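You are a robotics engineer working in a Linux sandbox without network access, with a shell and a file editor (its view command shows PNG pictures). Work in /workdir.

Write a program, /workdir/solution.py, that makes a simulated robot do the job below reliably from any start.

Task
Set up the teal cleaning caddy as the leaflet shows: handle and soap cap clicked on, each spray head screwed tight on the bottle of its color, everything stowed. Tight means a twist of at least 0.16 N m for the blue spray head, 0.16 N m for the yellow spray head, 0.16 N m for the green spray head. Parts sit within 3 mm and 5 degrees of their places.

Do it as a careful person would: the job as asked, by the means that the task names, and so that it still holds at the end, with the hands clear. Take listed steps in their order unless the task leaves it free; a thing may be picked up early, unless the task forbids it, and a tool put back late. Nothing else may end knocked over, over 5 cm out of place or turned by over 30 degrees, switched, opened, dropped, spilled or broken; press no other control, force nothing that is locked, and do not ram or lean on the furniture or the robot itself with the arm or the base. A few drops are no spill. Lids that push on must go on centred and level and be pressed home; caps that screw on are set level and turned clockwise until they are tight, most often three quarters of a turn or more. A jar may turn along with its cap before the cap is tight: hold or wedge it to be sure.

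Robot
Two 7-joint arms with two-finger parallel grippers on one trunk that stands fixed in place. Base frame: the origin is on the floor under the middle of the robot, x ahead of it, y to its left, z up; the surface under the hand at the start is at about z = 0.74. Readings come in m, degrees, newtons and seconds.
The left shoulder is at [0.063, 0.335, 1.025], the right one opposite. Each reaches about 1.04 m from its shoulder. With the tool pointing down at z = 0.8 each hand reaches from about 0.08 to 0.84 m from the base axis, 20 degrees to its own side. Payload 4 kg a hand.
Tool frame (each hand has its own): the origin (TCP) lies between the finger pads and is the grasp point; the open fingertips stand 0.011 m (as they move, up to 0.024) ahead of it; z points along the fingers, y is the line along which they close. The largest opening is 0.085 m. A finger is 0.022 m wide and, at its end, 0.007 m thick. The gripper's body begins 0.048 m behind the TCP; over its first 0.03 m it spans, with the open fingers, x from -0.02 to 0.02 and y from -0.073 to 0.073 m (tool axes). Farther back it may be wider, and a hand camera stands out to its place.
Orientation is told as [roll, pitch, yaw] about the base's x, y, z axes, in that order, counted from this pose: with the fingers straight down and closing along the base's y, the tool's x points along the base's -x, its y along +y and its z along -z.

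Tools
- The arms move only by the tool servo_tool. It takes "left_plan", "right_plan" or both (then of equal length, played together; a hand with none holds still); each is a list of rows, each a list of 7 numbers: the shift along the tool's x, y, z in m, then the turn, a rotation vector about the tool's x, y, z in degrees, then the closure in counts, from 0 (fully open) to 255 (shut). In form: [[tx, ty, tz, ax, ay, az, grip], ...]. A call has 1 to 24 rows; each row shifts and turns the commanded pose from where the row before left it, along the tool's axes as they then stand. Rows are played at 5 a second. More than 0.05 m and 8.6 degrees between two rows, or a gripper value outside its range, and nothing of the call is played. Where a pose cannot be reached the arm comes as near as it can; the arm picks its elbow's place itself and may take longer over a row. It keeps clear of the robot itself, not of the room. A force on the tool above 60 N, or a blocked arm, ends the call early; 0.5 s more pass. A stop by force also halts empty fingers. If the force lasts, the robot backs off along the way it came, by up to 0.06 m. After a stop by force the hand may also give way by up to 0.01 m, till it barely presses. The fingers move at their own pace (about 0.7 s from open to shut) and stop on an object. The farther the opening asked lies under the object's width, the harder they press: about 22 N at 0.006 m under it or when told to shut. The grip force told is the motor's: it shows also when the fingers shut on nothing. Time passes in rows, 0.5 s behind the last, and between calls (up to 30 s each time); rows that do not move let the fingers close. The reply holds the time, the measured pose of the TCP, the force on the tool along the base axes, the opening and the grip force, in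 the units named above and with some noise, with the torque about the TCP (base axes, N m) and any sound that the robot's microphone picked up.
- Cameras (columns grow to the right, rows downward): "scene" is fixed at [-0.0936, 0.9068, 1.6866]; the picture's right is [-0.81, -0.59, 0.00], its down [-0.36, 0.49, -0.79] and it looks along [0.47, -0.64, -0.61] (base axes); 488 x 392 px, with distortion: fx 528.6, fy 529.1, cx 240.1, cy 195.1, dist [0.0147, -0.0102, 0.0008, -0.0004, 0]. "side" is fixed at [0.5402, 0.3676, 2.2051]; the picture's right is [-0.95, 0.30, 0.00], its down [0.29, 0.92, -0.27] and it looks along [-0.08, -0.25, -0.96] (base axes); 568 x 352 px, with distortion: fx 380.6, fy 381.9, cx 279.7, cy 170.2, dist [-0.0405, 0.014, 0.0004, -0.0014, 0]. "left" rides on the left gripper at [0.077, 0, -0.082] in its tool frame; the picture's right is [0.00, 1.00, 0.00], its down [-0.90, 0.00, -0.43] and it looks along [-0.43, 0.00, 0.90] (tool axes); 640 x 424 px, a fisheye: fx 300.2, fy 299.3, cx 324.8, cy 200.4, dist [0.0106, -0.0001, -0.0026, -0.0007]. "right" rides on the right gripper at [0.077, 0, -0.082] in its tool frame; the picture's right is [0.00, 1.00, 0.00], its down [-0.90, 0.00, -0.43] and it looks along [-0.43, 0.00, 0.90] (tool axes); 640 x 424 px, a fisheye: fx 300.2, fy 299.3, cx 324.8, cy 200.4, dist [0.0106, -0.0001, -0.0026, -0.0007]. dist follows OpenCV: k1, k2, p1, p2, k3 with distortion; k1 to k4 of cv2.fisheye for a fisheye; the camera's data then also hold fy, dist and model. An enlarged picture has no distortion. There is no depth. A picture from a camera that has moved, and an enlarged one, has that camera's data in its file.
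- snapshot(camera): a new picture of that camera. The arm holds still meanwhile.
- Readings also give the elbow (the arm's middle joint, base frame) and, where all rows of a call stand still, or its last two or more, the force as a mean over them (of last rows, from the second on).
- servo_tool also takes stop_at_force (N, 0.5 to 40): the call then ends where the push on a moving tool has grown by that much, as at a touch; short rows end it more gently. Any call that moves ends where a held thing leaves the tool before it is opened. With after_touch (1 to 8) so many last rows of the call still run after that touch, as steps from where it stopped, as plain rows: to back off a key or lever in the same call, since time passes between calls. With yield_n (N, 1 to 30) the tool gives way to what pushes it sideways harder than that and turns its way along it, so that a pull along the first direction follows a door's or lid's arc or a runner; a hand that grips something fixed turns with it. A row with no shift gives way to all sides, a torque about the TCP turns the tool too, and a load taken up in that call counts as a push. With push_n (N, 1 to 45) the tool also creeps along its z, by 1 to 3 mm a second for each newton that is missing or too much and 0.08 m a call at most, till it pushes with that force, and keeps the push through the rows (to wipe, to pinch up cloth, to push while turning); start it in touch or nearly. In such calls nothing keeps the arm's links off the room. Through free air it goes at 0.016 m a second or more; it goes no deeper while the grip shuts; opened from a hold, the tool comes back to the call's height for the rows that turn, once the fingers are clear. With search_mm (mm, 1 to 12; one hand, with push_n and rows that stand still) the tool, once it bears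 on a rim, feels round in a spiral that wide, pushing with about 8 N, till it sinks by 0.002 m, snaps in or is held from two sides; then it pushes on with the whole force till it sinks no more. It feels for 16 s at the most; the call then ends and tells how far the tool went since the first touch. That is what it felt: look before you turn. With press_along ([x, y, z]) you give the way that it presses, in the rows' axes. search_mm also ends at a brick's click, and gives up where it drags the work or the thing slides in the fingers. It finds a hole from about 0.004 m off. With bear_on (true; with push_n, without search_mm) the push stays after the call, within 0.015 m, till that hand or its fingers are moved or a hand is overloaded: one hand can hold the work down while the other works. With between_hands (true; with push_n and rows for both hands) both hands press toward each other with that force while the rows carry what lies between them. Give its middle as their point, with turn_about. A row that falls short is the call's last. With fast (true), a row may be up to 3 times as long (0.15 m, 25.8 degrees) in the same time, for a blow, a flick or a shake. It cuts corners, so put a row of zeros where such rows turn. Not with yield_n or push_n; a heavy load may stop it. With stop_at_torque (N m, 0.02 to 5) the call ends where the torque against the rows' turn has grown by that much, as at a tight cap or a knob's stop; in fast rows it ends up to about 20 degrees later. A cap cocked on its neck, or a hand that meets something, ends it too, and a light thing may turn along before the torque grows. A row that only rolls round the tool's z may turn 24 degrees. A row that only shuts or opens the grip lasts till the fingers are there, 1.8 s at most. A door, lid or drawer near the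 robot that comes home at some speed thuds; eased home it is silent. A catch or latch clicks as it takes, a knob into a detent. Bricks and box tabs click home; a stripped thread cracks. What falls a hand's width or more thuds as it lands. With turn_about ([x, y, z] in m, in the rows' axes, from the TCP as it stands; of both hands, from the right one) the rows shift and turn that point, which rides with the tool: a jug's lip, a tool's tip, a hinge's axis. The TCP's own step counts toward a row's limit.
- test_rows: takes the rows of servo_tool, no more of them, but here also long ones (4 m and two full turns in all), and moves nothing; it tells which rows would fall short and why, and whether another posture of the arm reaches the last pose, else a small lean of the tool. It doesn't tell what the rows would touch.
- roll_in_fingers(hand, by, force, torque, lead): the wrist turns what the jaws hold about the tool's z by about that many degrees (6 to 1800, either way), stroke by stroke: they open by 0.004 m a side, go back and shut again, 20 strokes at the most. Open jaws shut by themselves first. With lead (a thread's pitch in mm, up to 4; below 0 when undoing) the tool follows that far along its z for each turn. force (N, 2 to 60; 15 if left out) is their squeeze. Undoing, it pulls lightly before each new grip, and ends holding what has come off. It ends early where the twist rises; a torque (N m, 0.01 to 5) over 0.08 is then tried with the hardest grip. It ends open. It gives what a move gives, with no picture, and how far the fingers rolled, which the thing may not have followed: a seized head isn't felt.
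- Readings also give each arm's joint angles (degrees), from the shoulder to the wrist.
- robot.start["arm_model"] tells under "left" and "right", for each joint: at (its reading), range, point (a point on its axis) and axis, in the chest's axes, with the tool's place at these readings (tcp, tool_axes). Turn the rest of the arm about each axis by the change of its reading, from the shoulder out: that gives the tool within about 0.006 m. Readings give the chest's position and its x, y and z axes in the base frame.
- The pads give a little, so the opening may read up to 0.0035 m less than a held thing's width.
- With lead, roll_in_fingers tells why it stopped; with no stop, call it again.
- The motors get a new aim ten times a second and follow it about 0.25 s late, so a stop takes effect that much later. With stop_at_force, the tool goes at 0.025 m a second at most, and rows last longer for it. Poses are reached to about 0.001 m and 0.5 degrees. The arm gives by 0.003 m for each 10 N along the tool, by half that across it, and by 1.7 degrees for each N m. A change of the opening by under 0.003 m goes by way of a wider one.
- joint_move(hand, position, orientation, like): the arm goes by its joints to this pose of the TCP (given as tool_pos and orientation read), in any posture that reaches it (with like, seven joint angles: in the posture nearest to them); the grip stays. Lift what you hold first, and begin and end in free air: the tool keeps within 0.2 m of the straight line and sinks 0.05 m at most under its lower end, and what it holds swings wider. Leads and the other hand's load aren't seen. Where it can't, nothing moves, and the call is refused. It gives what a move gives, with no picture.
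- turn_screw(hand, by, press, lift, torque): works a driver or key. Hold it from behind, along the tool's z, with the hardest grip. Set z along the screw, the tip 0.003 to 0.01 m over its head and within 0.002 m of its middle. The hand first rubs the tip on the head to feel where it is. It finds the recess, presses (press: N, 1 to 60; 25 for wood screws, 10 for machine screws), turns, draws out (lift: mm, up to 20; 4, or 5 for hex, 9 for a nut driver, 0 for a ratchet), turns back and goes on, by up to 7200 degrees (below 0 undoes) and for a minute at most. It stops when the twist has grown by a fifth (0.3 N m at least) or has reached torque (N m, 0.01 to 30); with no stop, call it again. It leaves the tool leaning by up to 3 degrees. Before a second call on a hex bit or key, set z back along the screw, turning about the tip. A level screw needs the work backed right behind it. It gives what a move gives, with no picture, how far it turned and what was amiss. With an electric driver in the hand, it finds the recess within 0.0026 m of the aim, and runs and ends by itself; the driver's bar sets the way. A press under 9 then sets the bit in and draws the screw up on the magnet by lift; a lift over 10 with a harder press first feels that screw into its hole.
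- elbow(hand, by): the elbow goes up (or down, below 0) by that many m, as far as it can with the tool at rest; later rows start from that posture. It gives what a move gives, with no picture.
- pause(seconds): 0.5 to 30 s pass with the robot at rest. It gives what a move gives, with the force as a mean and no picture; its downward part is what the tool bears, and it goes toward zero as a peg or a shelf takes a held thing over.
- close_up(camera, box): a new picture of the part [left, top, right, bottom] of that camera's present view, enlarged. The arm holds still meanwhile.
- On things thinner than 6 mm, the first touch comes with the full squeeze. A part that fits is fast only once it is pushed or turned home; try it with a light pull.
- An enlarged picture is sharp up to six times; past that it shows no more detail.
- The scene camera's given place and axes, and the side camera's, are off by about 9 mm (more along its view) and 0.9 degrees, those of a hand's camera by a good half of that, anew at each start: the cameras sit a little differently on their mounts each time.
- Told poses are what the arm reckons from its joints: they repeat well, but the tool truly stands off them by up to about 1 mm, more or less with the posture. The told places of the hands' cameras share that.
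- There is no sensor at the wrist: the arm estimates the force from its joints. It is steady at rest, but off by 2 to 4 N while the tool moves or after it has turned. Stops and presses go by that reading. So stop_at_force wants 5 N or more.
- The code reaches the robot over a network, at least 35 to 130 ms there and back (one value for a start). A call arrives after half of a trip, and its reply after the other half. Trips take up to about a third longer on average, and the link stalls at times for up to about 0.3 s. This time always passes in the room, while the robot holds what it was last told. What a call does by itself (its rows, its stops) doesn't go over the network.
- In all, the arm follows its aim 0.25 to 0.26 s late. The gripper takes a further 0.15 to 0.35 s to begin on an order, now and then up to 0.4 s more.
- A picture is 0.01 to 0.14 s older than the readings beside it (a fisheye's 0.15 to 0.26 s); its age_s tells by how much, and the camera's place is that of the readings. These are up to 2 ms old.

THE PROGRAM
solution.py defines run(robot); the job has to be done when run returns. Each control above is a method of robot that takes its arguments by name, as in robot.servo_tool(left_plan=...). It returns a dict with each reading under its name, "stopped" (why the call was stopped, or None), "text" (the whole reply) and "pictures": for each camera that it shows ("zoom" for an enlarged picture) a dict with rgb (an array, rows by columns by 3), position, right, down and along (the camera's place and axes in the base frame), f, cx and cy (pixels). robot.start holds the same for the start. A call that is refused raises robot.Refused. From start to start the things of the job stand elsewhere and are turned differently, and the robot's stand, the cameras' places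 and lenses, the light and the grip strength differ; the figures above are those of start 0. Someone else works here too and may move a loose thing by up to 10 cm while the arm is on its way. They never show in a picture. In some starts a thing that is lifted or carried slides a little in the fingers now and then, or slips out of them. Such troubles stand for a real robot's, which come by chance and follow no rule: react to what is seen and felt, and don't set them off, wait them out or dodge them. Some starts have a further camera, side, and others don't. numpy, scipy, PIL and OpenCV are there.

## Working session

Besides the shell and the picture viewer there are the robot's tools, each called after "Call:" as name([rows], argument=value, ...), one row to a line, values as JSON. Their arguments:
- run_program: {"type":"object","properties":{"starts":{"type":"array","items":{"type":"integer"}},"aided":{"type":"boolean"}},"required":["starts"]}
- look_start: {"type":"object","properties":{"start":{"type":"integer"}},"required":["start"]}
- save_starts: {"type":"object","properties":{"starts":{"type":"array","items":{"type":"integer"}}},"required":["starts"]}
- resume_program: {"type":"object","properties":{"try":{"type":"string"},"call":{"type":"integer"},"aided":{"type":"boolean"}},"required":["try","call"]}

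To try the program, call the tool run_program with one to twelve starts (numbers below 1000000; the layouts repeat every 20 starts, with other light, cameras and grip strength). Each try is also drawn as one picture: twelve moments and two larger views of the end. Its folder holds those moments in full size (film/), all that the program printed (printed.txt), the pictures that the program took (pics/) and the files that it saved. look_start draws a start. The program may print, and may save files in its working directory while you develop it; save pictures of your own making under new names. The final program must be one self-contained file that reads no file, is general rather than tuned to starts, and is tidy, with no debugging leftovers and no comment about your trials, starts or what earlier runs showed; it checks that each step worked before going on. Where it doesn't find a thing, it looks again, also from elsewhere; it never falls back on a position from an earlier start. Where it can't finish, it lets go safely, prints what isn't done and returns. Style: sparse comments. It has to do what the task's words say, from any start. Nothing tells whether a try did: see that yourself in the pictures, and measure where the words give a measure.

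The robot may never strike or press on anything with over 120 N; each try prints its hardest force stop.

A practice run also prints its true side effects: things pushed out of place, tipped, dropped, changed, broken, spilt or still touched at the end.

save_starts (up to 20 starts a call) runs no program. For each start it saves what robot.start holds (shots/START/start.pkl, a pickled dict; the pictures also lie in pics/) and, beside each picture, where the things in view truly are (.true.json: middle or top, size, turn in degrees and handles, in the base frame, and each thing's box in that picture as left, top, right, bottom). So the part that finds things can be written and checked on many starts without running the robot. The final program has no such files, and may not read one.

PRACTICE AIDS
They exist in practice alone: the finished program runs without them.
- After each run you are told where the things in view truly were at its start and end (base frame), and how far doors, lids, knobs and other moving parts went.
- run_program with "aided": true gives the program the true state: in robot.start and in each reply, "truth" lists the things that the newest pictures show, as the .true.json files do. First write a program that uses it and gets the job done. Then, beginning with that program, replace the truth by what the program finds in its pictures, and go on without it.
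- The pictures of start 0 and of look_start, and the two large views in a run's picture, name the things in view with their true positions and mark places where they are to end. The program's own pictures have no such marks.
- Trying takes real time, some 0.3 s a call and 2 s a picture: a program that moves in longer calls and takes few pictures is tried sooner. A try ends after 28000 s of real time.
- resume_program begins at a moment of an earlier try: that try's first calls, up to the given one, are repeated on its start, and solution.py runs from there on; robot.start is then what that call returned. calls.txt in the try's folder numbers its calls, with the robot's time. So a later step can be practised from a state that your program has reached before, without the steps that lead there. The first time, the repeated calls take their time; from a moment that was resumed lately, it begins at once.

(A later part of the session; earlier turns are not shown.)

Call:
run_program(starts=[108,113,101,117], aided=false)

```text
start 108: the program ran to its end; ended at 1083 s after 590 calls; force stops 0; side effects: none; picture: runs/036_start108/film.png
truly, at the start (base frame, m): cleaning caddy middle [0.672, 0.04, 0.77], turned -90.0 degrees; blue spray bottle middle [0.506, 0.191, 0.808], turned -42.0 degrees; yellow spray bottle middle [0.527, 0.006, 0.808], turned 161.0 degrees; green spray bottle middle [0.534, 0.415, 0.808], turned 56.0 degrees; dryer sheet box middle [0.728, -0.211, 0.79], turned 68.0 degrees; eraser pad middle [0.858, -0.299, 0.787], turned 58.0 degrees; soap bottle middle [0.557, -0.135, 0.791], turned 107.0 degrees; trash bag roll middle [0.76, -0.329, 0.787], turned 130.0 degrees; scrub brush middle [0.528, -0.267, 0.789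], turned -89.0 degrees; caddy handle middle [0.616, -0.398, 0.826], turned 0.0 degrees; blue spray head middle [0.664, 0.308, 0.84], turned -89.0 degrees; yellow spray head middle [0.749, 0.31, 0.84], turned -89.0 degrees; green spray head middle [0.834, 0.311, 0.84], turned -89.0 degrees; soap cap middle [0.766, -0.477, 0.75], turned -135.0 degrees
truly, at the end (base frame, m): cleaning caddy middle [0.671, 0.041, 0.77], turned -90.0 degrees; blue spray bottle middle [0.719, 0.123, 0.812], turned -45.0 degrees; yellow spray bottle middle [0.718, 0.042, 0.812], turned 172.0 degrees; green spray bottle middle [0.716, -0.039, 0.812], turned 5.0 degrees; dryer sheet box middle [0.621, 0.132, 0.794], turned 90.0 degrees; eraser pad middle [0.62, 0.071, 0.791], turned -90.0 degrees; soap bottle middle [0.621, 0.025, 0.795], turned 123.0 degrees; trash bag roll middle [0.621, -0.022, 0.791], turned -170.0 degrees; scrub brush middle [0.62, -0.067, 0.793], turned -29.0 degrees; caddy handle middle [0.671, 0.041, 0.825], turned 90.0 degrees; blue spray head middle [0.733, 0.123, 0.845], turned 180.0 degrees; yellow spray head middle [0.731, 0.043, 0.845], turned -179.0 degrees; green spray head middle [0.73, -0.039, 0.845], turned -180.0 degrees; soap cap middle [0.621, 0.025, 0.844], turned -120.0 degrees
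Setback with the soap cap: the soap cap isn't where it was.
The caddy is set up.

start 113: the program ran to its end; ended at 985 s after 531 calls; force stops 0; side effects: none; picture: runs/036_start113/film.png
truly, at the start (base frame, m): cleaning caddy middle [0.633, 0.042, 0.77], turned -12.0 degrees; blue spray bottle middle [0.566, 0.515, 0.808], turned 146.0 degrees; yellow spray bottle middle [0.667, 0.24, 0.808], turned -124.0 degrees; green spray bottle middle [0.533, 0.261, 0.808], turned -108.0 degrees; dryer sheet box middle [0.668, -0.126, 0.79], turned 104.0 degrees; eraser pad middle [0.747, -0.244, 0.787], turned 99.0 degrees; soap bottle middle [0.59, -0.188, 0.791], turned 1.0 degrees; trash bag roll middle [0.548, -0.12, 0.787], turned -70.0 degrees; scrub brush middle [0.62, -0.325, 0.789], turned 168.0 degrees; caddy handle middle [0.628, -0.416, 0.826], turned 6.0 degrees; blue spray head middle [0.576, 0.378, 0.84], turned -90.0 degrees; yellow spray head middle [0.661, 0.378, 0.84], turned -90.0 degrees; green spray head middle [0.746, 0.378, 0.84], turned -90.0 degrees; soap cap middle [0.53, -0.272, 0.75], turned -147.0 degrees; drying stand middle [0.661, 0.365, 0.8], turned -90.0 degrees
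truly, at the end (base frame, m): cleaning caddy middle [0.629, 0.042, 0.77], turned -13.0 degrees; blue spray bottle middle [0.561, 0.106, 0.812], turned 82.0 degrees; yellow spray bottle middle [0.64, 0.088, 0.812], turned -69.0 degrees; green spray bottle middle [0.72, 0.068, 0.812], turned -30.0 degrees; dryer sheet box middle [0.529, 0.014, 0.794], turned -13.0 degrees; eraser pad middle [0.588, 0.0, 0.791], turned 167.0 degrees; soap bottle middle [0.632, -0.011, 0.795], turned -87.0 degrees; trash bag roll middle [0.678, -0.021, 0.791], turned -143.0 degrees; scrub brush middle [0.724, -0.03, 0.793], turned 170.0 degrees; caddy handle middle [0.629, 0.042, 0.825], turned -13.0 degrees; blue spray head middle [0.564, 0.119, 0.845], turned -103.0 degrees; yellow spray head middle [0.643, 0.101, 0.845], turned -103.0 degrees; green spray head middle [0.722, 0.081, 0.845], turned -102.0 degrees; soap cap middle [0.632, -0.011, 0.844], turned -85.0 degrees
The caddy is set up.

start 101: the program ran to its end; ended at 1129 s after 615 calls; force stops 0; side effects: none; picture: runs/036_start101/film.png
truly, at the start (base frame, m): cleaning caddy middle [0.592, -0.041, 0.77], turned -92.0 degrees; blue spray bottle middle [0.481, 0.204, 0.808], turned -113.0 degrees; yellow spray bottle middle [0.702, 0.196, 0.808], turned -88.0 degrees; green spray bottle middle [0.597, 0.159, 0.808], turned -41.0 degrees; dryer sheet box middle [0.739, -0.131, 0.79], turned 82.0 degrees; eraser pad middle [0.519, -0.234, 0.787], turned 156.0 degrees; soap bottle middle [0.451, -0.043, 0.791], turned -123.0 degrees; trash bag roll middle [0.773, -0.518, 0.787], turned -2.0 degrees; scrub brush middle [0.69, -0.271, 0.789], turned 10.0 degrees; caddy handle middle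 [0.648, -0.427, 0.826], turned -2.0 degrees; blue spray head middle [0.575, 0.357, 0.84], turned -82.0 degrees; yellow spray head middle [0.659, 0.37, 0.84], turned -82.0 degrees; green spray head middle [0.743, 0.382, 0.84], turned -82.0 degrees; soap cap middle [0.555, -0.298, 0.75], turned 60.0 degrees; drying stand middle [0.661, 0.357, 0.8], turned -82.0 degrees
truly, at the end (base frame, m): cleaning caddy middle [0.595, -0.041, 0.77], turned -92.0 degrees; blue spray bottle middle [0.646, 0.041, 0.812], turned -122.0 degrees; yellow spray bottle middle [0.642, -0.041, 0.812], turned -78.0 degrees; green spray bottle middle [0.642, -0.122, 0.812], turned -61.0 degrees; dryer sheet box middle [0.547, 0.052, 0.794], turned -92.0 degrees; eraser pad middle [0.547, -0.009, 0.791], turned 88.0 degrees; soap bottle middle [0.546, -0.055, 0.795], turned -124.0 degrees; trash bag roll middle [0.543, -0.101, 0.791], turned -117.0 degrees; scrub brush middle [0.542, -0.146, 0.793], turned 83.0 degrees; caddy handle middle [0.595, -0.041, 0.825], turned 88.0 degrees; blue spray head middle [0.659, 0.041, 0.845], turned 179.0 degrees; yellow spray head middle [0.655, -0.041, 0.845], turned 178.0 degrees; green spray head middle [0.655, -0.123, 0.845], turned 179.0 degrees; soap cap middle [0.546, -0.055, 0.844], turned 74.0 degrees
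Setback with the green head: stopped in row 8 (left hand): the held thing left the tool; the commanded pose is now the measured one.
Setback with the green head: the green head has slid.
Setback with the bag roll: stopped in row 10 (right hand): the held thing left the tool; the commanded pose is now the measured one.
The caddy is set up.

start 117: the program ran to its end; ended at 1199 s after 626 calls; force stops 0; side effects: none; picture: runs/036_start117/film.png
truly, at the start (base frame, m): cleaning caddy middle [0.533, -0.11, 0.77], turned -87.0 degrees; blue spray bottle middle [0.557, 0.377, 0.808], turned 10.0 degrees; yellow spray bottle middle [0.599, 0.155, 0.808], turned 62.0 degrees; green spray bottle middle [0.337, 0.068, 0.808], turned 29.0 degrees; dryer sheet box middle [0.387, -0.218, 0.79], turned -123.0 degrees; eraser pad middle [0.355, -0.385, 0.787], turned -16.0 degrees; soap bottle middle [0.439, 0.091, 0.791], turned -8.0 degrees; trash bag roll middle [0.729, -0.38, 0.787], turned 113.0 degrees; scrub brush middle [0.659, -0.37, 0.789], turned -79.0 degrees; caddy handle middle [0.548, -0.532, 0.826], turned -9.0 degrees; blue spray head middle [0.381, 0.287, 0.84], turned -95.0 degrees; yellow spray head middle [0.466, 0.28, 0.84], turned -95.0 degrees; green spray head middle [0.55, 0.272, 0.84], turned -95.0 degrees; soap cap middle [0.531, -0.304, 0.75], turned -31.0 degrees; drying stand middle [0.464, 0.266, 0.8], turned -95.0 degrees
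truly, at the end (base frame, m): cleaning caddy middle [0.535, -0.114, 0.77], turned -88.0 degrees; blue spray bottle middle [0.581, -0.03, 0.812], turned -41.0 degrees; yellow spray bottle middle [0.584, -0.111, 0.812], turned 94.0 degrees; green spray bottle middle [0.586, -0.193, 0.812], turned 13.0 degrees; dryer sheet box middle [0.482, -0.025, 0.794], turned -88.0 degrees; eraser pad middle [0.484, -0.086, 0.791], turned 92.0 degrees; soap bottle middle [0.486, -0.132, 0.795], turned -21.0 degrees; trash bag roll middle [0.488, -0.18, 0.791], turned 175.0 degrees; scrub brush middle [0.49, -0.224, 0.793], turned -1.0 degrees; caddy handle middle [0.535, -0.114, 0.825], turned 92.0 degrees; blue spray head middle [0.594, -0.03, 0.845], turned -178.0 degrees; yellow spray head middle [0.597, -0.111, 0.845], turned -178.0 degrees; green spray head middle [0.599, -0.193, 0.845], turned -177.0 degrees; soap cap middle [0.486, -0.132, 0.844], turned 46.0 degrees; slotted holder middle [0.548, -0.53, 0.758], turned -99.0 degrees
Setback with the handle: the handle has slid.
Setback with the dryer box: the dryer box has slid.
Setback with the eraser: the eraser has slid.
Setback with the eraser: stopped in row 14 (right hand): the held thing left the tool; the commanded pose is now the measured one.
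Setback with the eraser: the eraser has slid.
The caddy is set up.
```

```bash
cd /workdir; ls runs/036_start108; cat runs/036_start101/printed.txt; tail -5 runs/036_start101/calls.txt
```

```text
calls.txt
film
film.png
pics
printed.txt
solution.py
Setback with the green head: stopped in row 8 (left hand): the held thing left the tool; the commanded pose is now the measured one.
Setback with the green head: the green head has slid.
Setback with the bag roll: stopped in row 10 (right hand): the held thing left the tool; the commanded pose is now the measured one.
The caddy is set up.
611 1121.3 s servo_tool
612 1126.0 s servo_tool
613 1127.2 s servo_tool
614 1127.2 s test_rows
615 1129.2 s servo_tool
```

View /workdir/runs/036_start108/film.png

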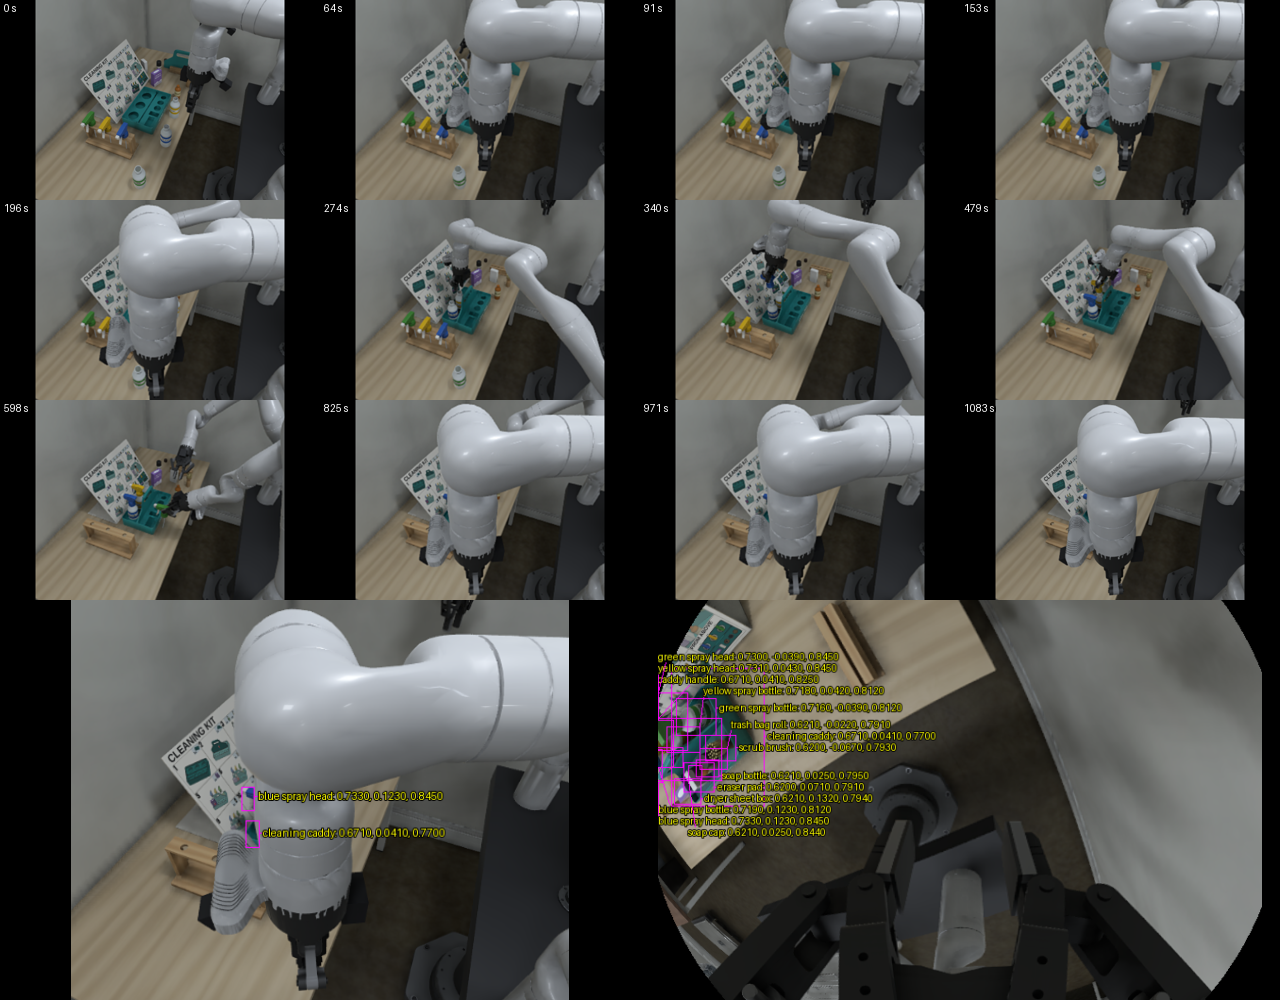

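Call:
run_program(starts=[102,103,104,105,106,107,109,110], aided=false)

```text
start 102: the program ran to its end; ended at 915 s after 499 calls; force stops 0; side effects: none; picture: runs/037_start102/film.png
truly, at the start (base frame, m): cleaning caddy middle [0.511, -0.035, 0.77], turned -90.0 degrees; blue spray bottle middle [0.33, 0.271, 0.808], turned 7.0 degrees; yellow spray bottle middle [0.767, 0.262, 0.808], turned 96.0 degrees; green spray bottle middle [0.464, 0.182, 0.808], turned -6.0 degrees; dryer sheet box middle [0.552, -0.235, 0.79], turned -82.0 degrees; eraser pad middle [0.389, -0.074, 0.787], turned -171.0 degrees; soap bottle middle [0.352, 0.077, 0.791], turned -145.0 degrees; trash bag roll middle [0.648, -0.482, 0.787], turned -64.0 degrees; scrub brush middle [0.642, -0.159, 0.789], turned 141.0 degrees; caddy handle middle [0.648, -0.384, 0.826], turned 18.0 degrees; blue spray head middle [0.415, 0.299, 0.84], turned -90.0 degrees; yellow spray head middle [0.5, 0.299, 0.84], turned -90.0 degrees; green spray head middle [0.585, 0.3, 0.84], turned -90.0 degrees; soap cap middle [0.347, -0.164, 0.75], turned 115.0 degrees; drying stand middle [0.5, 0.286, 0.8], turned -90.0 degrees
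truly, at the end (base frame, m): cleaning caddy middle [0.513, -0.037, 0.77], turned -90.0 degrees; blue spray bottle middle [0.562, 0.044, 0.812], turned 21.0 degrees; yellow spray bottle middle [0.562, -0.037, 0.812], turned 96.0 degrees; green spray bottle middle [0.56, -0.121, 0.812], turned -12.0 degrees; dryer sheet box middle [0.463, 0.055, 0.794], turned 89.0 degrees; eraser pad middle [0.464, -0.006, 0.791], turned 90.0 degrees; soap bottle middle [0.463, -0.053, 0.795], turned -131.0 degrees; trash bag roll middle [0.463, -0.1, 0.791], turned 11.0 degrees; scrub brush middle [0.463, -0.146, 0.793], turned 80.0 degrees; caddy handle middle [0.513, -0.037, 0.825], turned 89.0 degrees; blue spray head middle [0.575, 0.044, 0.845], turned 179.0 degrees; yellow spray head middle [0.575, -0.037, 0.845], turned 180.0 degrees; green spray head middle [0.573, -0.121, 0.845], turned 180.0 degrees; soap cap middle [0.463, -0.053, 0.844], turned 69.0 degrees; drying stand middle [0.5, 0.286, 0.8], turned -90.0 degrees
The caddy is set up.

start 103: the program ran to its end; ended at 1193 s after 641 calls; force stops 0; side effects: none; picture: runs/037_start103/film.png
truly, at the start (base frame, m): cleaning caddy middle [0.535, 0.052, 0.77], turned -156.0 degrees; blue spray bottle middle [0.856, 0.3, 0.808], turned -46.0 degrees; yellow spray bottle middle [0.582, 0.255, 0.808], turned -124.0 degrees; green spray bottle middle [0.479, 0.252, 0.808], turned -7.0 degrees; dryer sheet box middle [0.482, -0.189, 0.79], turned 86.0 degrees; eraser pad middle [0.422, -0.275, 0.787], turned 79.0 degrees; soap bottle middle [0.56, -0.132, 0.791], turned 169.0 degrees; trash bag roll middle [0.4, -0.219, 0.787], turned 63.0 degrees; scrub brush middle [0.639, -0.121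, 0.789], turned -178.0 degrees; caddy handle middle [0.512, -0.367, 0.826], turned -4.0 degrees; blue spray head middle [0.474, 0.397, 0.84], turned -95.0 degrees; yellow spray head middle [0.559, 0.389, 0.84], turned -95.0 degrees; green spray head middle [0.643, 0.381, 0.84], turned -95.0 degrees; soap cap middle [0.543, -0.518, 0.75], turned 146.0 degrees; drying stand middle [0.558, 0.376, 0.8], turned -95.0 degrees; slotted holder middle [0.512, -0.366, 0.758], turned -94.0 degrees
truly, at the end (base frame, m): cleaning caddy middle [0.536, 0.051, 0.77], turned -156.0 degrees; blue spray bottle middle [0.631, 0.04, 0.812], turned -88.0 degrees; yellow spray bottle middle [0.556, 0.008, 0.812], turned -161.0 degrees; green spray bottle middle [0.482, -0.026, 0.812], turned -43.0 degrees; dryer sheet box middle [0.599, 0.134, 0.794], turned -157.0 degrees; eraser pad middle [0.543, 0.108, 0.791], turned 24.0 degrees; soap bottle middle [0.5, 0.091, 0.795], turned -108.0 degrees; trash bag roll middle [0.459, 0.071, 0.791], turned -1.0 degrees; scrub brush middle [0.417, 0.052, 0.793], turned 175.0 degrees; caddy handle middle [0.536, 0.051, 0.825], turned 23.0 degrees; blue spray head middle [0.636, 0.028, 0.845], turned 115.0 degrees; yellow spray head middle [0.562, -0.004, 0.845], turned 114.0 degrees; green spray head middle [0.487, -0.038, 0.845], turned 114.0 degrees; soap cap middle [0.5, 0.091, 0.844], turned -115.0 degrees; drying stand middle [0.558, 0.376, 0.8], turned -95.0 degrees; slotted holder middle [0.512, -0.366, 0.758], turned -93.0 degrees
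Setback with the yellow head: the yellow head has slid.
Setback with the eraser: the eraser has slid.
Setback with the eraser: stopped in row 12 (right hand): the held thing left the tool; the commanded pose is now the measured one.
Setback with the soap: the soap has slid.
Setback with the bag roll: the bag roll isn't where it was.
The caddy is set up.

start 104: the program ran to its end; ended at 1035 s after 550 calls; force stops 0; side effects: none; picture: runs/037_start104/film.png
truly, at the start (base frame, m): cleaning caddy middle [0.476, 0.099, 0.77], turned -5.0 degrees; blue spray bottle middle [0.355, 0.36, 0.808], turned 69.0 degrees; yellow spray bottle middle [0.544, 0.252, 0.808], turned 102.0 degrees; green spray bottle middle [0.454, 0.255, 0.808], turned 78.0 degrees; dryer sheet box middle [0.534, -0.092, 0.79], turned -100.0 degrees; eraser pad middle [0.483, -0.19, 0.787], turned 28.0 degrees; soap bottle middle [0.43, -0.058, 0.791], turned 40.0 degrees; trash bag roll middle [0.745, -0.196, 0.787], turned 69.0 degrees; scrub brush middle [0.579, -0.201, 0.789], turned 104.0 degrees; caddy handle middle [0.598, -0.376, 0.826], turned 11.0 degrees; blue spray head middle [0.54, 0.39, 0.84], turned -55.0 degrees; yellow spray head middle [0.609, 0.439, 0.84], turned -55.0 degrees; green spray head middle [0.679, 0.487, 0.84], turned -55.0 degrees; soap cap middle [0.608, -0.061, 0.75], turned 95.0 degrees; drying stand middle [0.617, 0.428, 0.8], turned -55.0 degrees
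truly, at the end (base frame, m): cleaning caddy middle [0.478, 0.097, 0.77], turned -6.0 degrees; blue spray bottle middle [0.399, 0.152, 0.812], turned 18.0 degrees; yellow spray bottle middle [0.483, 0.142, 0.812], turned 167.0 degrees; green spray bottle middle [0.562, 0.134, 0.812], turned 88.0 degrees; dryer sheet box middle [0.382, 0.056, 0.794], turned 174.0 degrees; eraser pad middle [0.444, 0.049, 0.791], turned -6.0 degrees; soap bottle middle [0.488, 0.044, 0.795], turned 20.0 degrees; trash bag roll middle [0.534, 0.04, 0.791], turned 138.0 degrees; scrub brush middle [0.581, 0.035, 0.793], turned 68.0 degrees; caddy handle middle [0.478, 0.097, 0.825], turned -6.0 degrees; blue spray head middle [0.4, 0.165, 0.845], turned -96.0 degrees; yellow spray head middle [0.484, 0.156, 0.845], turned -96.0 degrees; green spray head middle [0.564, 0.147, 0.845], turned -96.0 degrees; soap cap middle [0.488, 0.044, 0.844], turned 103.0 degrees; drying stand middle [0.617, 0.428, 0.8], turned -55.0 degrees; slotted holder middle [0.598, -0.375, 0.758], turned -78.0 degrees
The caddy is set up.

start 105: the program ran to its end; ended at 1183 s after 609 calls; force stops 0; side effects: none; picture: runs/037_start105/film.png
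truly, at the start (base frame, m): cleaning caddy middle [0.579, 0.045, 0.77], turned 88.0 degrees; blue spray bottle middle [0.417, 0.074, 0.808], turned 82.0 degrees; yellow spray bottle middle [0.733, 0.337, 0.808], turned -90.0 degrees; green spray bottle middle [0.412, 0.236, 0.808], turned 161.0 degrees; dryer sheet box middle [0.68, -0.241, 0.79], turned 148.0 degrees; eraser pad middle [0.6, -0.241, 0.787], turned -145.0 degrees; soap bottle middle [0.409, -0.107, 0.791], turned -138.0 degrees; trash bag roll middle [0.43, -0.026, 0.787], turned 148.0 degrees; scrub brush middle [0.454, -0.51, 0.789], turned 126.0 degrees; caddy handle middle [0.667, -0.371, 0.826], turned -2.0 degrees; blue spray head middle [0.476, 0.378, 0.84], turned -90.0 degrees; yellow spray head middle [0.561, 0.378, 0.84], turned -90.0 degrees; green spray head middle [0.646, 0.378, 0.84], turned -90.0 degrees; soap cap middle [0.461, -0.28, 0.75], turned -61.0 degrees; drying stand middle [0.561, 0.365, 0.8], turned -90.0 degrees
truly, at the end (base frame, m): cleaning caddy middle [0.58, 0.043, 0.77], turned 88.0 degrees; blue spray bottle middle [0.529, -0.037, 0.812], turned 91.0 degrees; yellow spray bottle middle [0.534, 0.044, 0.812], turned -125.0 degrees; green spray bottle middle [0.537, 0.127, 0.812], turned 159.0 degrees; dryer sheet box middle [0.626, -0.05, 0.794], turned -92.0 degrees; eraser pad middle [0.628, 0.011, 0.791], turned -93.0 degrees; soap bottle middle [0.63, 0.058, 0.795], turned -110.0 degrees; trash bag roll middle [0.633, 0.103, 0.791], turned -5.0 degrees; scrub brush middle [0.635, 0.149, 0.793], turned -161.0 degrees; caddy handle middle [0.58, 0.043, 0.825], turned 88.0 degrees; blue spray head middle [0.516, -0.037, 0.845], turned -2.0 degrees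; yellow spray head middle [0.521, 0.045, 0.845], turned -2.0 degrees; green spray head middle [0.524, 0.127, 0.845], turned -2.0 degrees; soap cap middle [0.63, 0.058, 0.844], turned -49.0 degrees; drying stand middle [0.561, 0.365, 0.8], turned -90.0 degrees
Setback with the blue bottle: the blue bottle has slid.
Setback with the green head: the green head has slid.
Setback with the dryer box: the dryer box has slid.
Setback with the eraser: stopped in row 7 (right hand): the held thing left the tool; the commanded pose is now the measured one.
The caddy is set up.

start 106: the program ran to its end; ended at 921 s after 515 calls; force stops 0; side effects: none; picture: runs/037_start106/film.png
truly, at the start (base frame, m): cleaning caddy middle [0.561, 0.016, 0.77], turned -92.0 degrees; blue spray bottle middle [0.48, 0.409, 0.808], turned 51.0 degrees; yellow spray bottle middle [0.652, 0.234, 0.808], turned -31.0 degrees; green spray bottle middle [0.435, 0.227, 0.808], turned 149.0 degrees; dryer sheet box middle [0.413, -0.294, 0.79], turned 2.0 degrees; eraser pad middle [0.622, -0.206, 0.787], turned -2.0 degrees; soap bottle middle [0.406, -0.152, 0.791], turned 59.0 degrees; trash bag roll middle [0.397, -0.029, 0.787], turned -82.0 degrees; scrub brush middle [0.427, -0.229, 0.789], turned 16.0 degrees; caddy handle middle [0.532, -0.411, 0.826], turned 17.0 degrees; blue spray head middle [0.59, 0.378, 0.84], turned -92.0 degrees; yellow spray head middle [0.675, 0.375, 0.84], turned -92.0 degrees; green spray head middle [0.76, 0.373, 0.84], turned -92.0 degrees; soap cap middle [0.49, -0.229, 0.75], turned 1.0 degrees; drying stand middle [0.674, 0.362, 0.8], turned -92.0 degrees; slotted holder middle [0.532, -0.41, 0.758], turned -73.0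 degrees
truly, at the end (base frame, m): cleaning caddy middle [0.564, 0.017, 0.77], turned -93.0 degrees; blue spray bottle middle [0.615, 0.098, 0.812], turned 19.0 degrees; yellow spray bottle middle [0.613, 0.015, 0.812], turned -42.0 degrees; green spray bottle middle [0.606, -0.066, 0.812], turned 142.0 degrees; dryer sheet box middle [0.519, 0.11, 0.794], turned 87.0 degrees; eraser pad middle [0.516, 0.05, 0.791], turned -92.0 degrees; soap bottle middle [0.514, 0.002, 0.795], turned 56.0 degrees; trash bag roll middle [0.512, -0.043, 0.791], turned -70.0 degrees; scrub brush middle [0.51, -0.089, 0.793], turned 28.0 degrees; caddy handle middle [0.564, 0.017, 0.825], turned 88.0 degrees; blue spray head middle [0.628, 0.097, 0.845], turned 178.0 degrees; yellow spray head middle [0.626, 0.015, 0.845], turned 178.0 degrees; green spray head middle [0.62, -0.066, 0.845], turned 178.0 degrees; soap cap middle [0.514, 0.002, 0.844], turned -2.0 degrees; slotted holder middle [0.532, -0.41, 0.758], turned -73.0 degrees
The caddy is set up.

start 107: the program ran to its end; ended at 1040 s after 548 calls; force stops 0; side effects: none; picture: runs/037_start107/film.png
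truly, at the start (base frame, m): cleaning caddy middle [0.638, 0.104, 0.77], turned -84.0 degrees; blue spray bottle middle [0.48, -0.035, 0.808], turned 33.0 degrees; yellow spray bottle middle [0.466, 0.184, 0.808], turned 132.0 degrees; green spray bottle middle [0.485, 0.296, 0.808], turned -77.0 degrees; dryer sheet box middle [0.603, -0.164, 0.79], turned 19.0 degrees; eraser pad middle [0.72, -0.117, 0.787], turned 92.0 degrees; soap bottle middle [0.459, 0.11, 0.791], turned -88.0 degrees; trash bag roll middle [0.661, -0.098, 0.787], turned 88.0 degrees; scrub brush middle [0.498, -0.347, 0.789], turned -154.0 degrees; caddy handle middle [0.67, -0.315, 0.826], turned -27.0 degrees; blue spray head middle [0.603, 0.471, 0.84], turned -118.0 degrees; yellow spray head middle [0.678, 0.431, 0.84], turned -118.0 degrees; green spray head middle [0.753, 0.391, 0.84], turned -118.0 degrees; soap cap middle [0.503, -0.208, 0.75], turned -133.0 degrees; drying stand middle [0.672, 0.419, 0.8], turned -118.0 degrees
truly, at the end (base frame, m): cleaning caddy middle [0.638, 0.105, 0.77], turned -83.0 degrees; blue spray bottle middle [0.677, 0.192, 0.812], turned 63.0 degrees; yellow spray bottle middle [0.684, 0.11, 0.812], turned 149.0 degrees; green spray bottle middle [0.695, 0.03, 0.812], turned -78.0 degrees; dryer sheet box middle [0.578, 0.191, 0.794], turned -84.0 degrees; eraser pad middle [0.583, 0.129, 0.791], turned 96.0 degrees; soap bottle middle [0.59, 0.084, 0.795], turned -84.0 degrees; trash bag roll middle [0.595, 0.037, 0.791], turned 144.0 degrees; scrub brush middle [0.601, -0.006, 0.793], turned -72.0 degrees; caddy handle middle [0.638, 0.105, 0.825], turned 96.0 degrees; blue spray head middle [0.69, 0.194, 0.845], turned -173.0 degrees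; yellow spray head middle [0.698, 0.111, 0.845], turned -174.0 degrees; green spray head middle [0.709, 0.031, 0.845], turned -173.0 degrees; soap cap middle [0.59, 0.084, 0.844], turned -127.0 degrees
Setback with the handle: the handle has slid.
Setback with the green bottle: the green bottle has slid.
The caddy is set up.

start 109: the program ran to its end; ended at 967 s after 522 calls; force stops 0; side effects: none; picture: runs/037_start109/film.png
truly, at the start (base frame, m): cleaning caddy middle [0.497, -0.104, 0.77], turned -91.0 degrees; blue spray bottle middle [0.703, 0.231, 0.808], turned -71.0 degrees; yellow spray bottle middle [0.575, 0.108, 0.808], turned 36.0 degrees; green spray bottle middle [0.418, 0.124, 0.808], turned 168.0 degrees; dryer sheet box middle [0.477, -0.595, 0.79], turned 28.0 degrees; eraser pad middle [0.548, -0.367, 0.787], turned -141.0 degrees; soap bottle middle [0.378, -0.334, 0.791], turned 53.0 degrees; trash bag roll middle [0.714, -0.341, 0.787], turned 142.0 degrees; scrub brush middle [0.642, -0.192, 0.789], turned 67.0 degrees; caddy handle middle [0.498, -0.464, 0.826], turned -8.0 degrees; blue spray head middle [0.396, 0.33, 0.84], turned -101.0 degrees; yellow spray head middle [0.479, 0.313, 0.84], turned -101.0 degrees; green spray head middle [0.562, 0.296, 0.84], turned -101.0 degrees; soap cap middle [0.354, -0.085, 0.75], turned -9.0 degrees; slotted holder middle [0.498, -0.462, 0.758], turned -98.0 degrees
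truly, at the end (base frame, m): cleaning caddy middle [0.5, -0.103, 0.77], turned -91.0 degrees; blue spray bottle middle [0.549, -0.021, 0.812], turned -78.0 degrees; yellow spray bottle middle [0.546, -0.104, 0.812], turned 65.0 degrees; green spray bottle middle [0.547, -0.186, 0.812], turned 163.0 degrees; dryer sheet box middle [0.451, -0.011, 0.794], turned 89.0 degrees; eraser pad middle [0.449, -0.071, 0.791], turned -91.0 degrees; soap bottle middle [0.451, -0.119, 0.795], turned 52.0 degrees; trash bag roll middle [0.449, -0.165, 0.791], turned -160.0 degrees; scrub brush middle [0.448, -0.211, 0.793], turned 6.0 degrees; caddy handle middle [0.5, -0.103, 0.825], turned 89.0 degrees; blue spray head middle [0.562, -0.022, 0.845], turned 179.0 degrees; yellow spray head middle [0.559, -0.105, 0.845], turned 179.0 degrees; green spray head middle [0.56, -0.186, 0.845], turned 179.0 degrees; soap cap middle [0.451, -0.119, 0.844], turned 34.0 degrees; slotted holder middle [0.498, -0.463, 0.758], turned -97.0 degrees; drying stand middle [0.476, 0.3, 0.8], turned -101.0 degrees
Setback with the dryer box: the dryer box has slid.
The caddy is set up.

start 110: the program ran to its end; ended at 994 s after 539 calls; force stops 0; side effects: none; picture: runs/037_start110/film.png
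truly, at the start (base frame, m): cleaning caddy middle [0.622, 0.007, 0.77], turned 88.0 degrees; blue spray bottle middle [0.591, 0.293, 0.808], turned 61.0 degrees; yellow spray bottle middle [0.425, 0.244, 0.808], turned 173.0 degrees; green spray bottle middle [0.533, 0.193, 0.808], turned -91.0 degrees; dryer sheet box middle [0.605, -0.417, 0.79], turned 179.0 degrees; eraser pad middle [0.579, -0.193, 0.787], turned 60.0 degrees; soap bottle middle [0.471, 0.097, 0.791], turned 67.0 degrees; trash bag roll middle [0.47, 0.015, 0.787], turned -122.0 degrees; scrub brush middle [0.653, -0.211, 0.789], turned 177.0 degrees; caddy handle middle [0.616, -0.324, 0.826], turned -10.0 degrees; blue spray head middle [0.582, 0.407, 0.84], turned -83.0 degrees; yellow spray head middle [0.666, 0.418, 0.84], turned -83.0 degrees; green spray head middle [0.75, 0.428, 0.84], turned -83.0 degrees; soap cap middle [0.484, -0.185, 0.75], turned -110.0 degrees; slotted holder middle [0.617, -0.322, 0.758], turned -100.0 degrees
truly, at the end (base frame, m): cleaning caddy middle [0.622, 0.006, 0.77], turned 87.0 degrees; blue spray bottle middle [0.572, -0.074, 0.812], turned 37.0 degrees; yellow spray bottle middle [0.576, 0.008, 0.812], turned -167.0 degrees; green spray bottle middle [0.58, 0.089, 0.812], turned -157.0 degrees; dryer sheet box middle [0.669, -0.088, 0.794], turned -92.0 degrees; eraser pad middle [0.671, -0.026, 0.791], turned 88.0 degrees; soap bottle middle [0.672, 0.02, 0.795], turned 95.0 degrees; trash bag roll middle [0.675, 0.066, 0.791], turned 70.0 degrees; scrub brush middle [0.678, 0.111, 0.793], turned 130.0 degrees; caddy handle middle [0.622, 0.006, 0.825], turned 87.0 degrees; blue spray head middle [0.559, -0.074, 0.845], turned -3.0 degrees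; yellow spray head middle [0.563, 0.008, 0.845], turned -2.0 degrees; green spray head middle [0.567, 0.089, 0.845], turned -2.0 degrees; soap cap middle [0.672, 0.02, 0.844], turned -175.0 degrees
Setback with the yellow head: the yellow head isn't where it was.
The caddy is set up.
```

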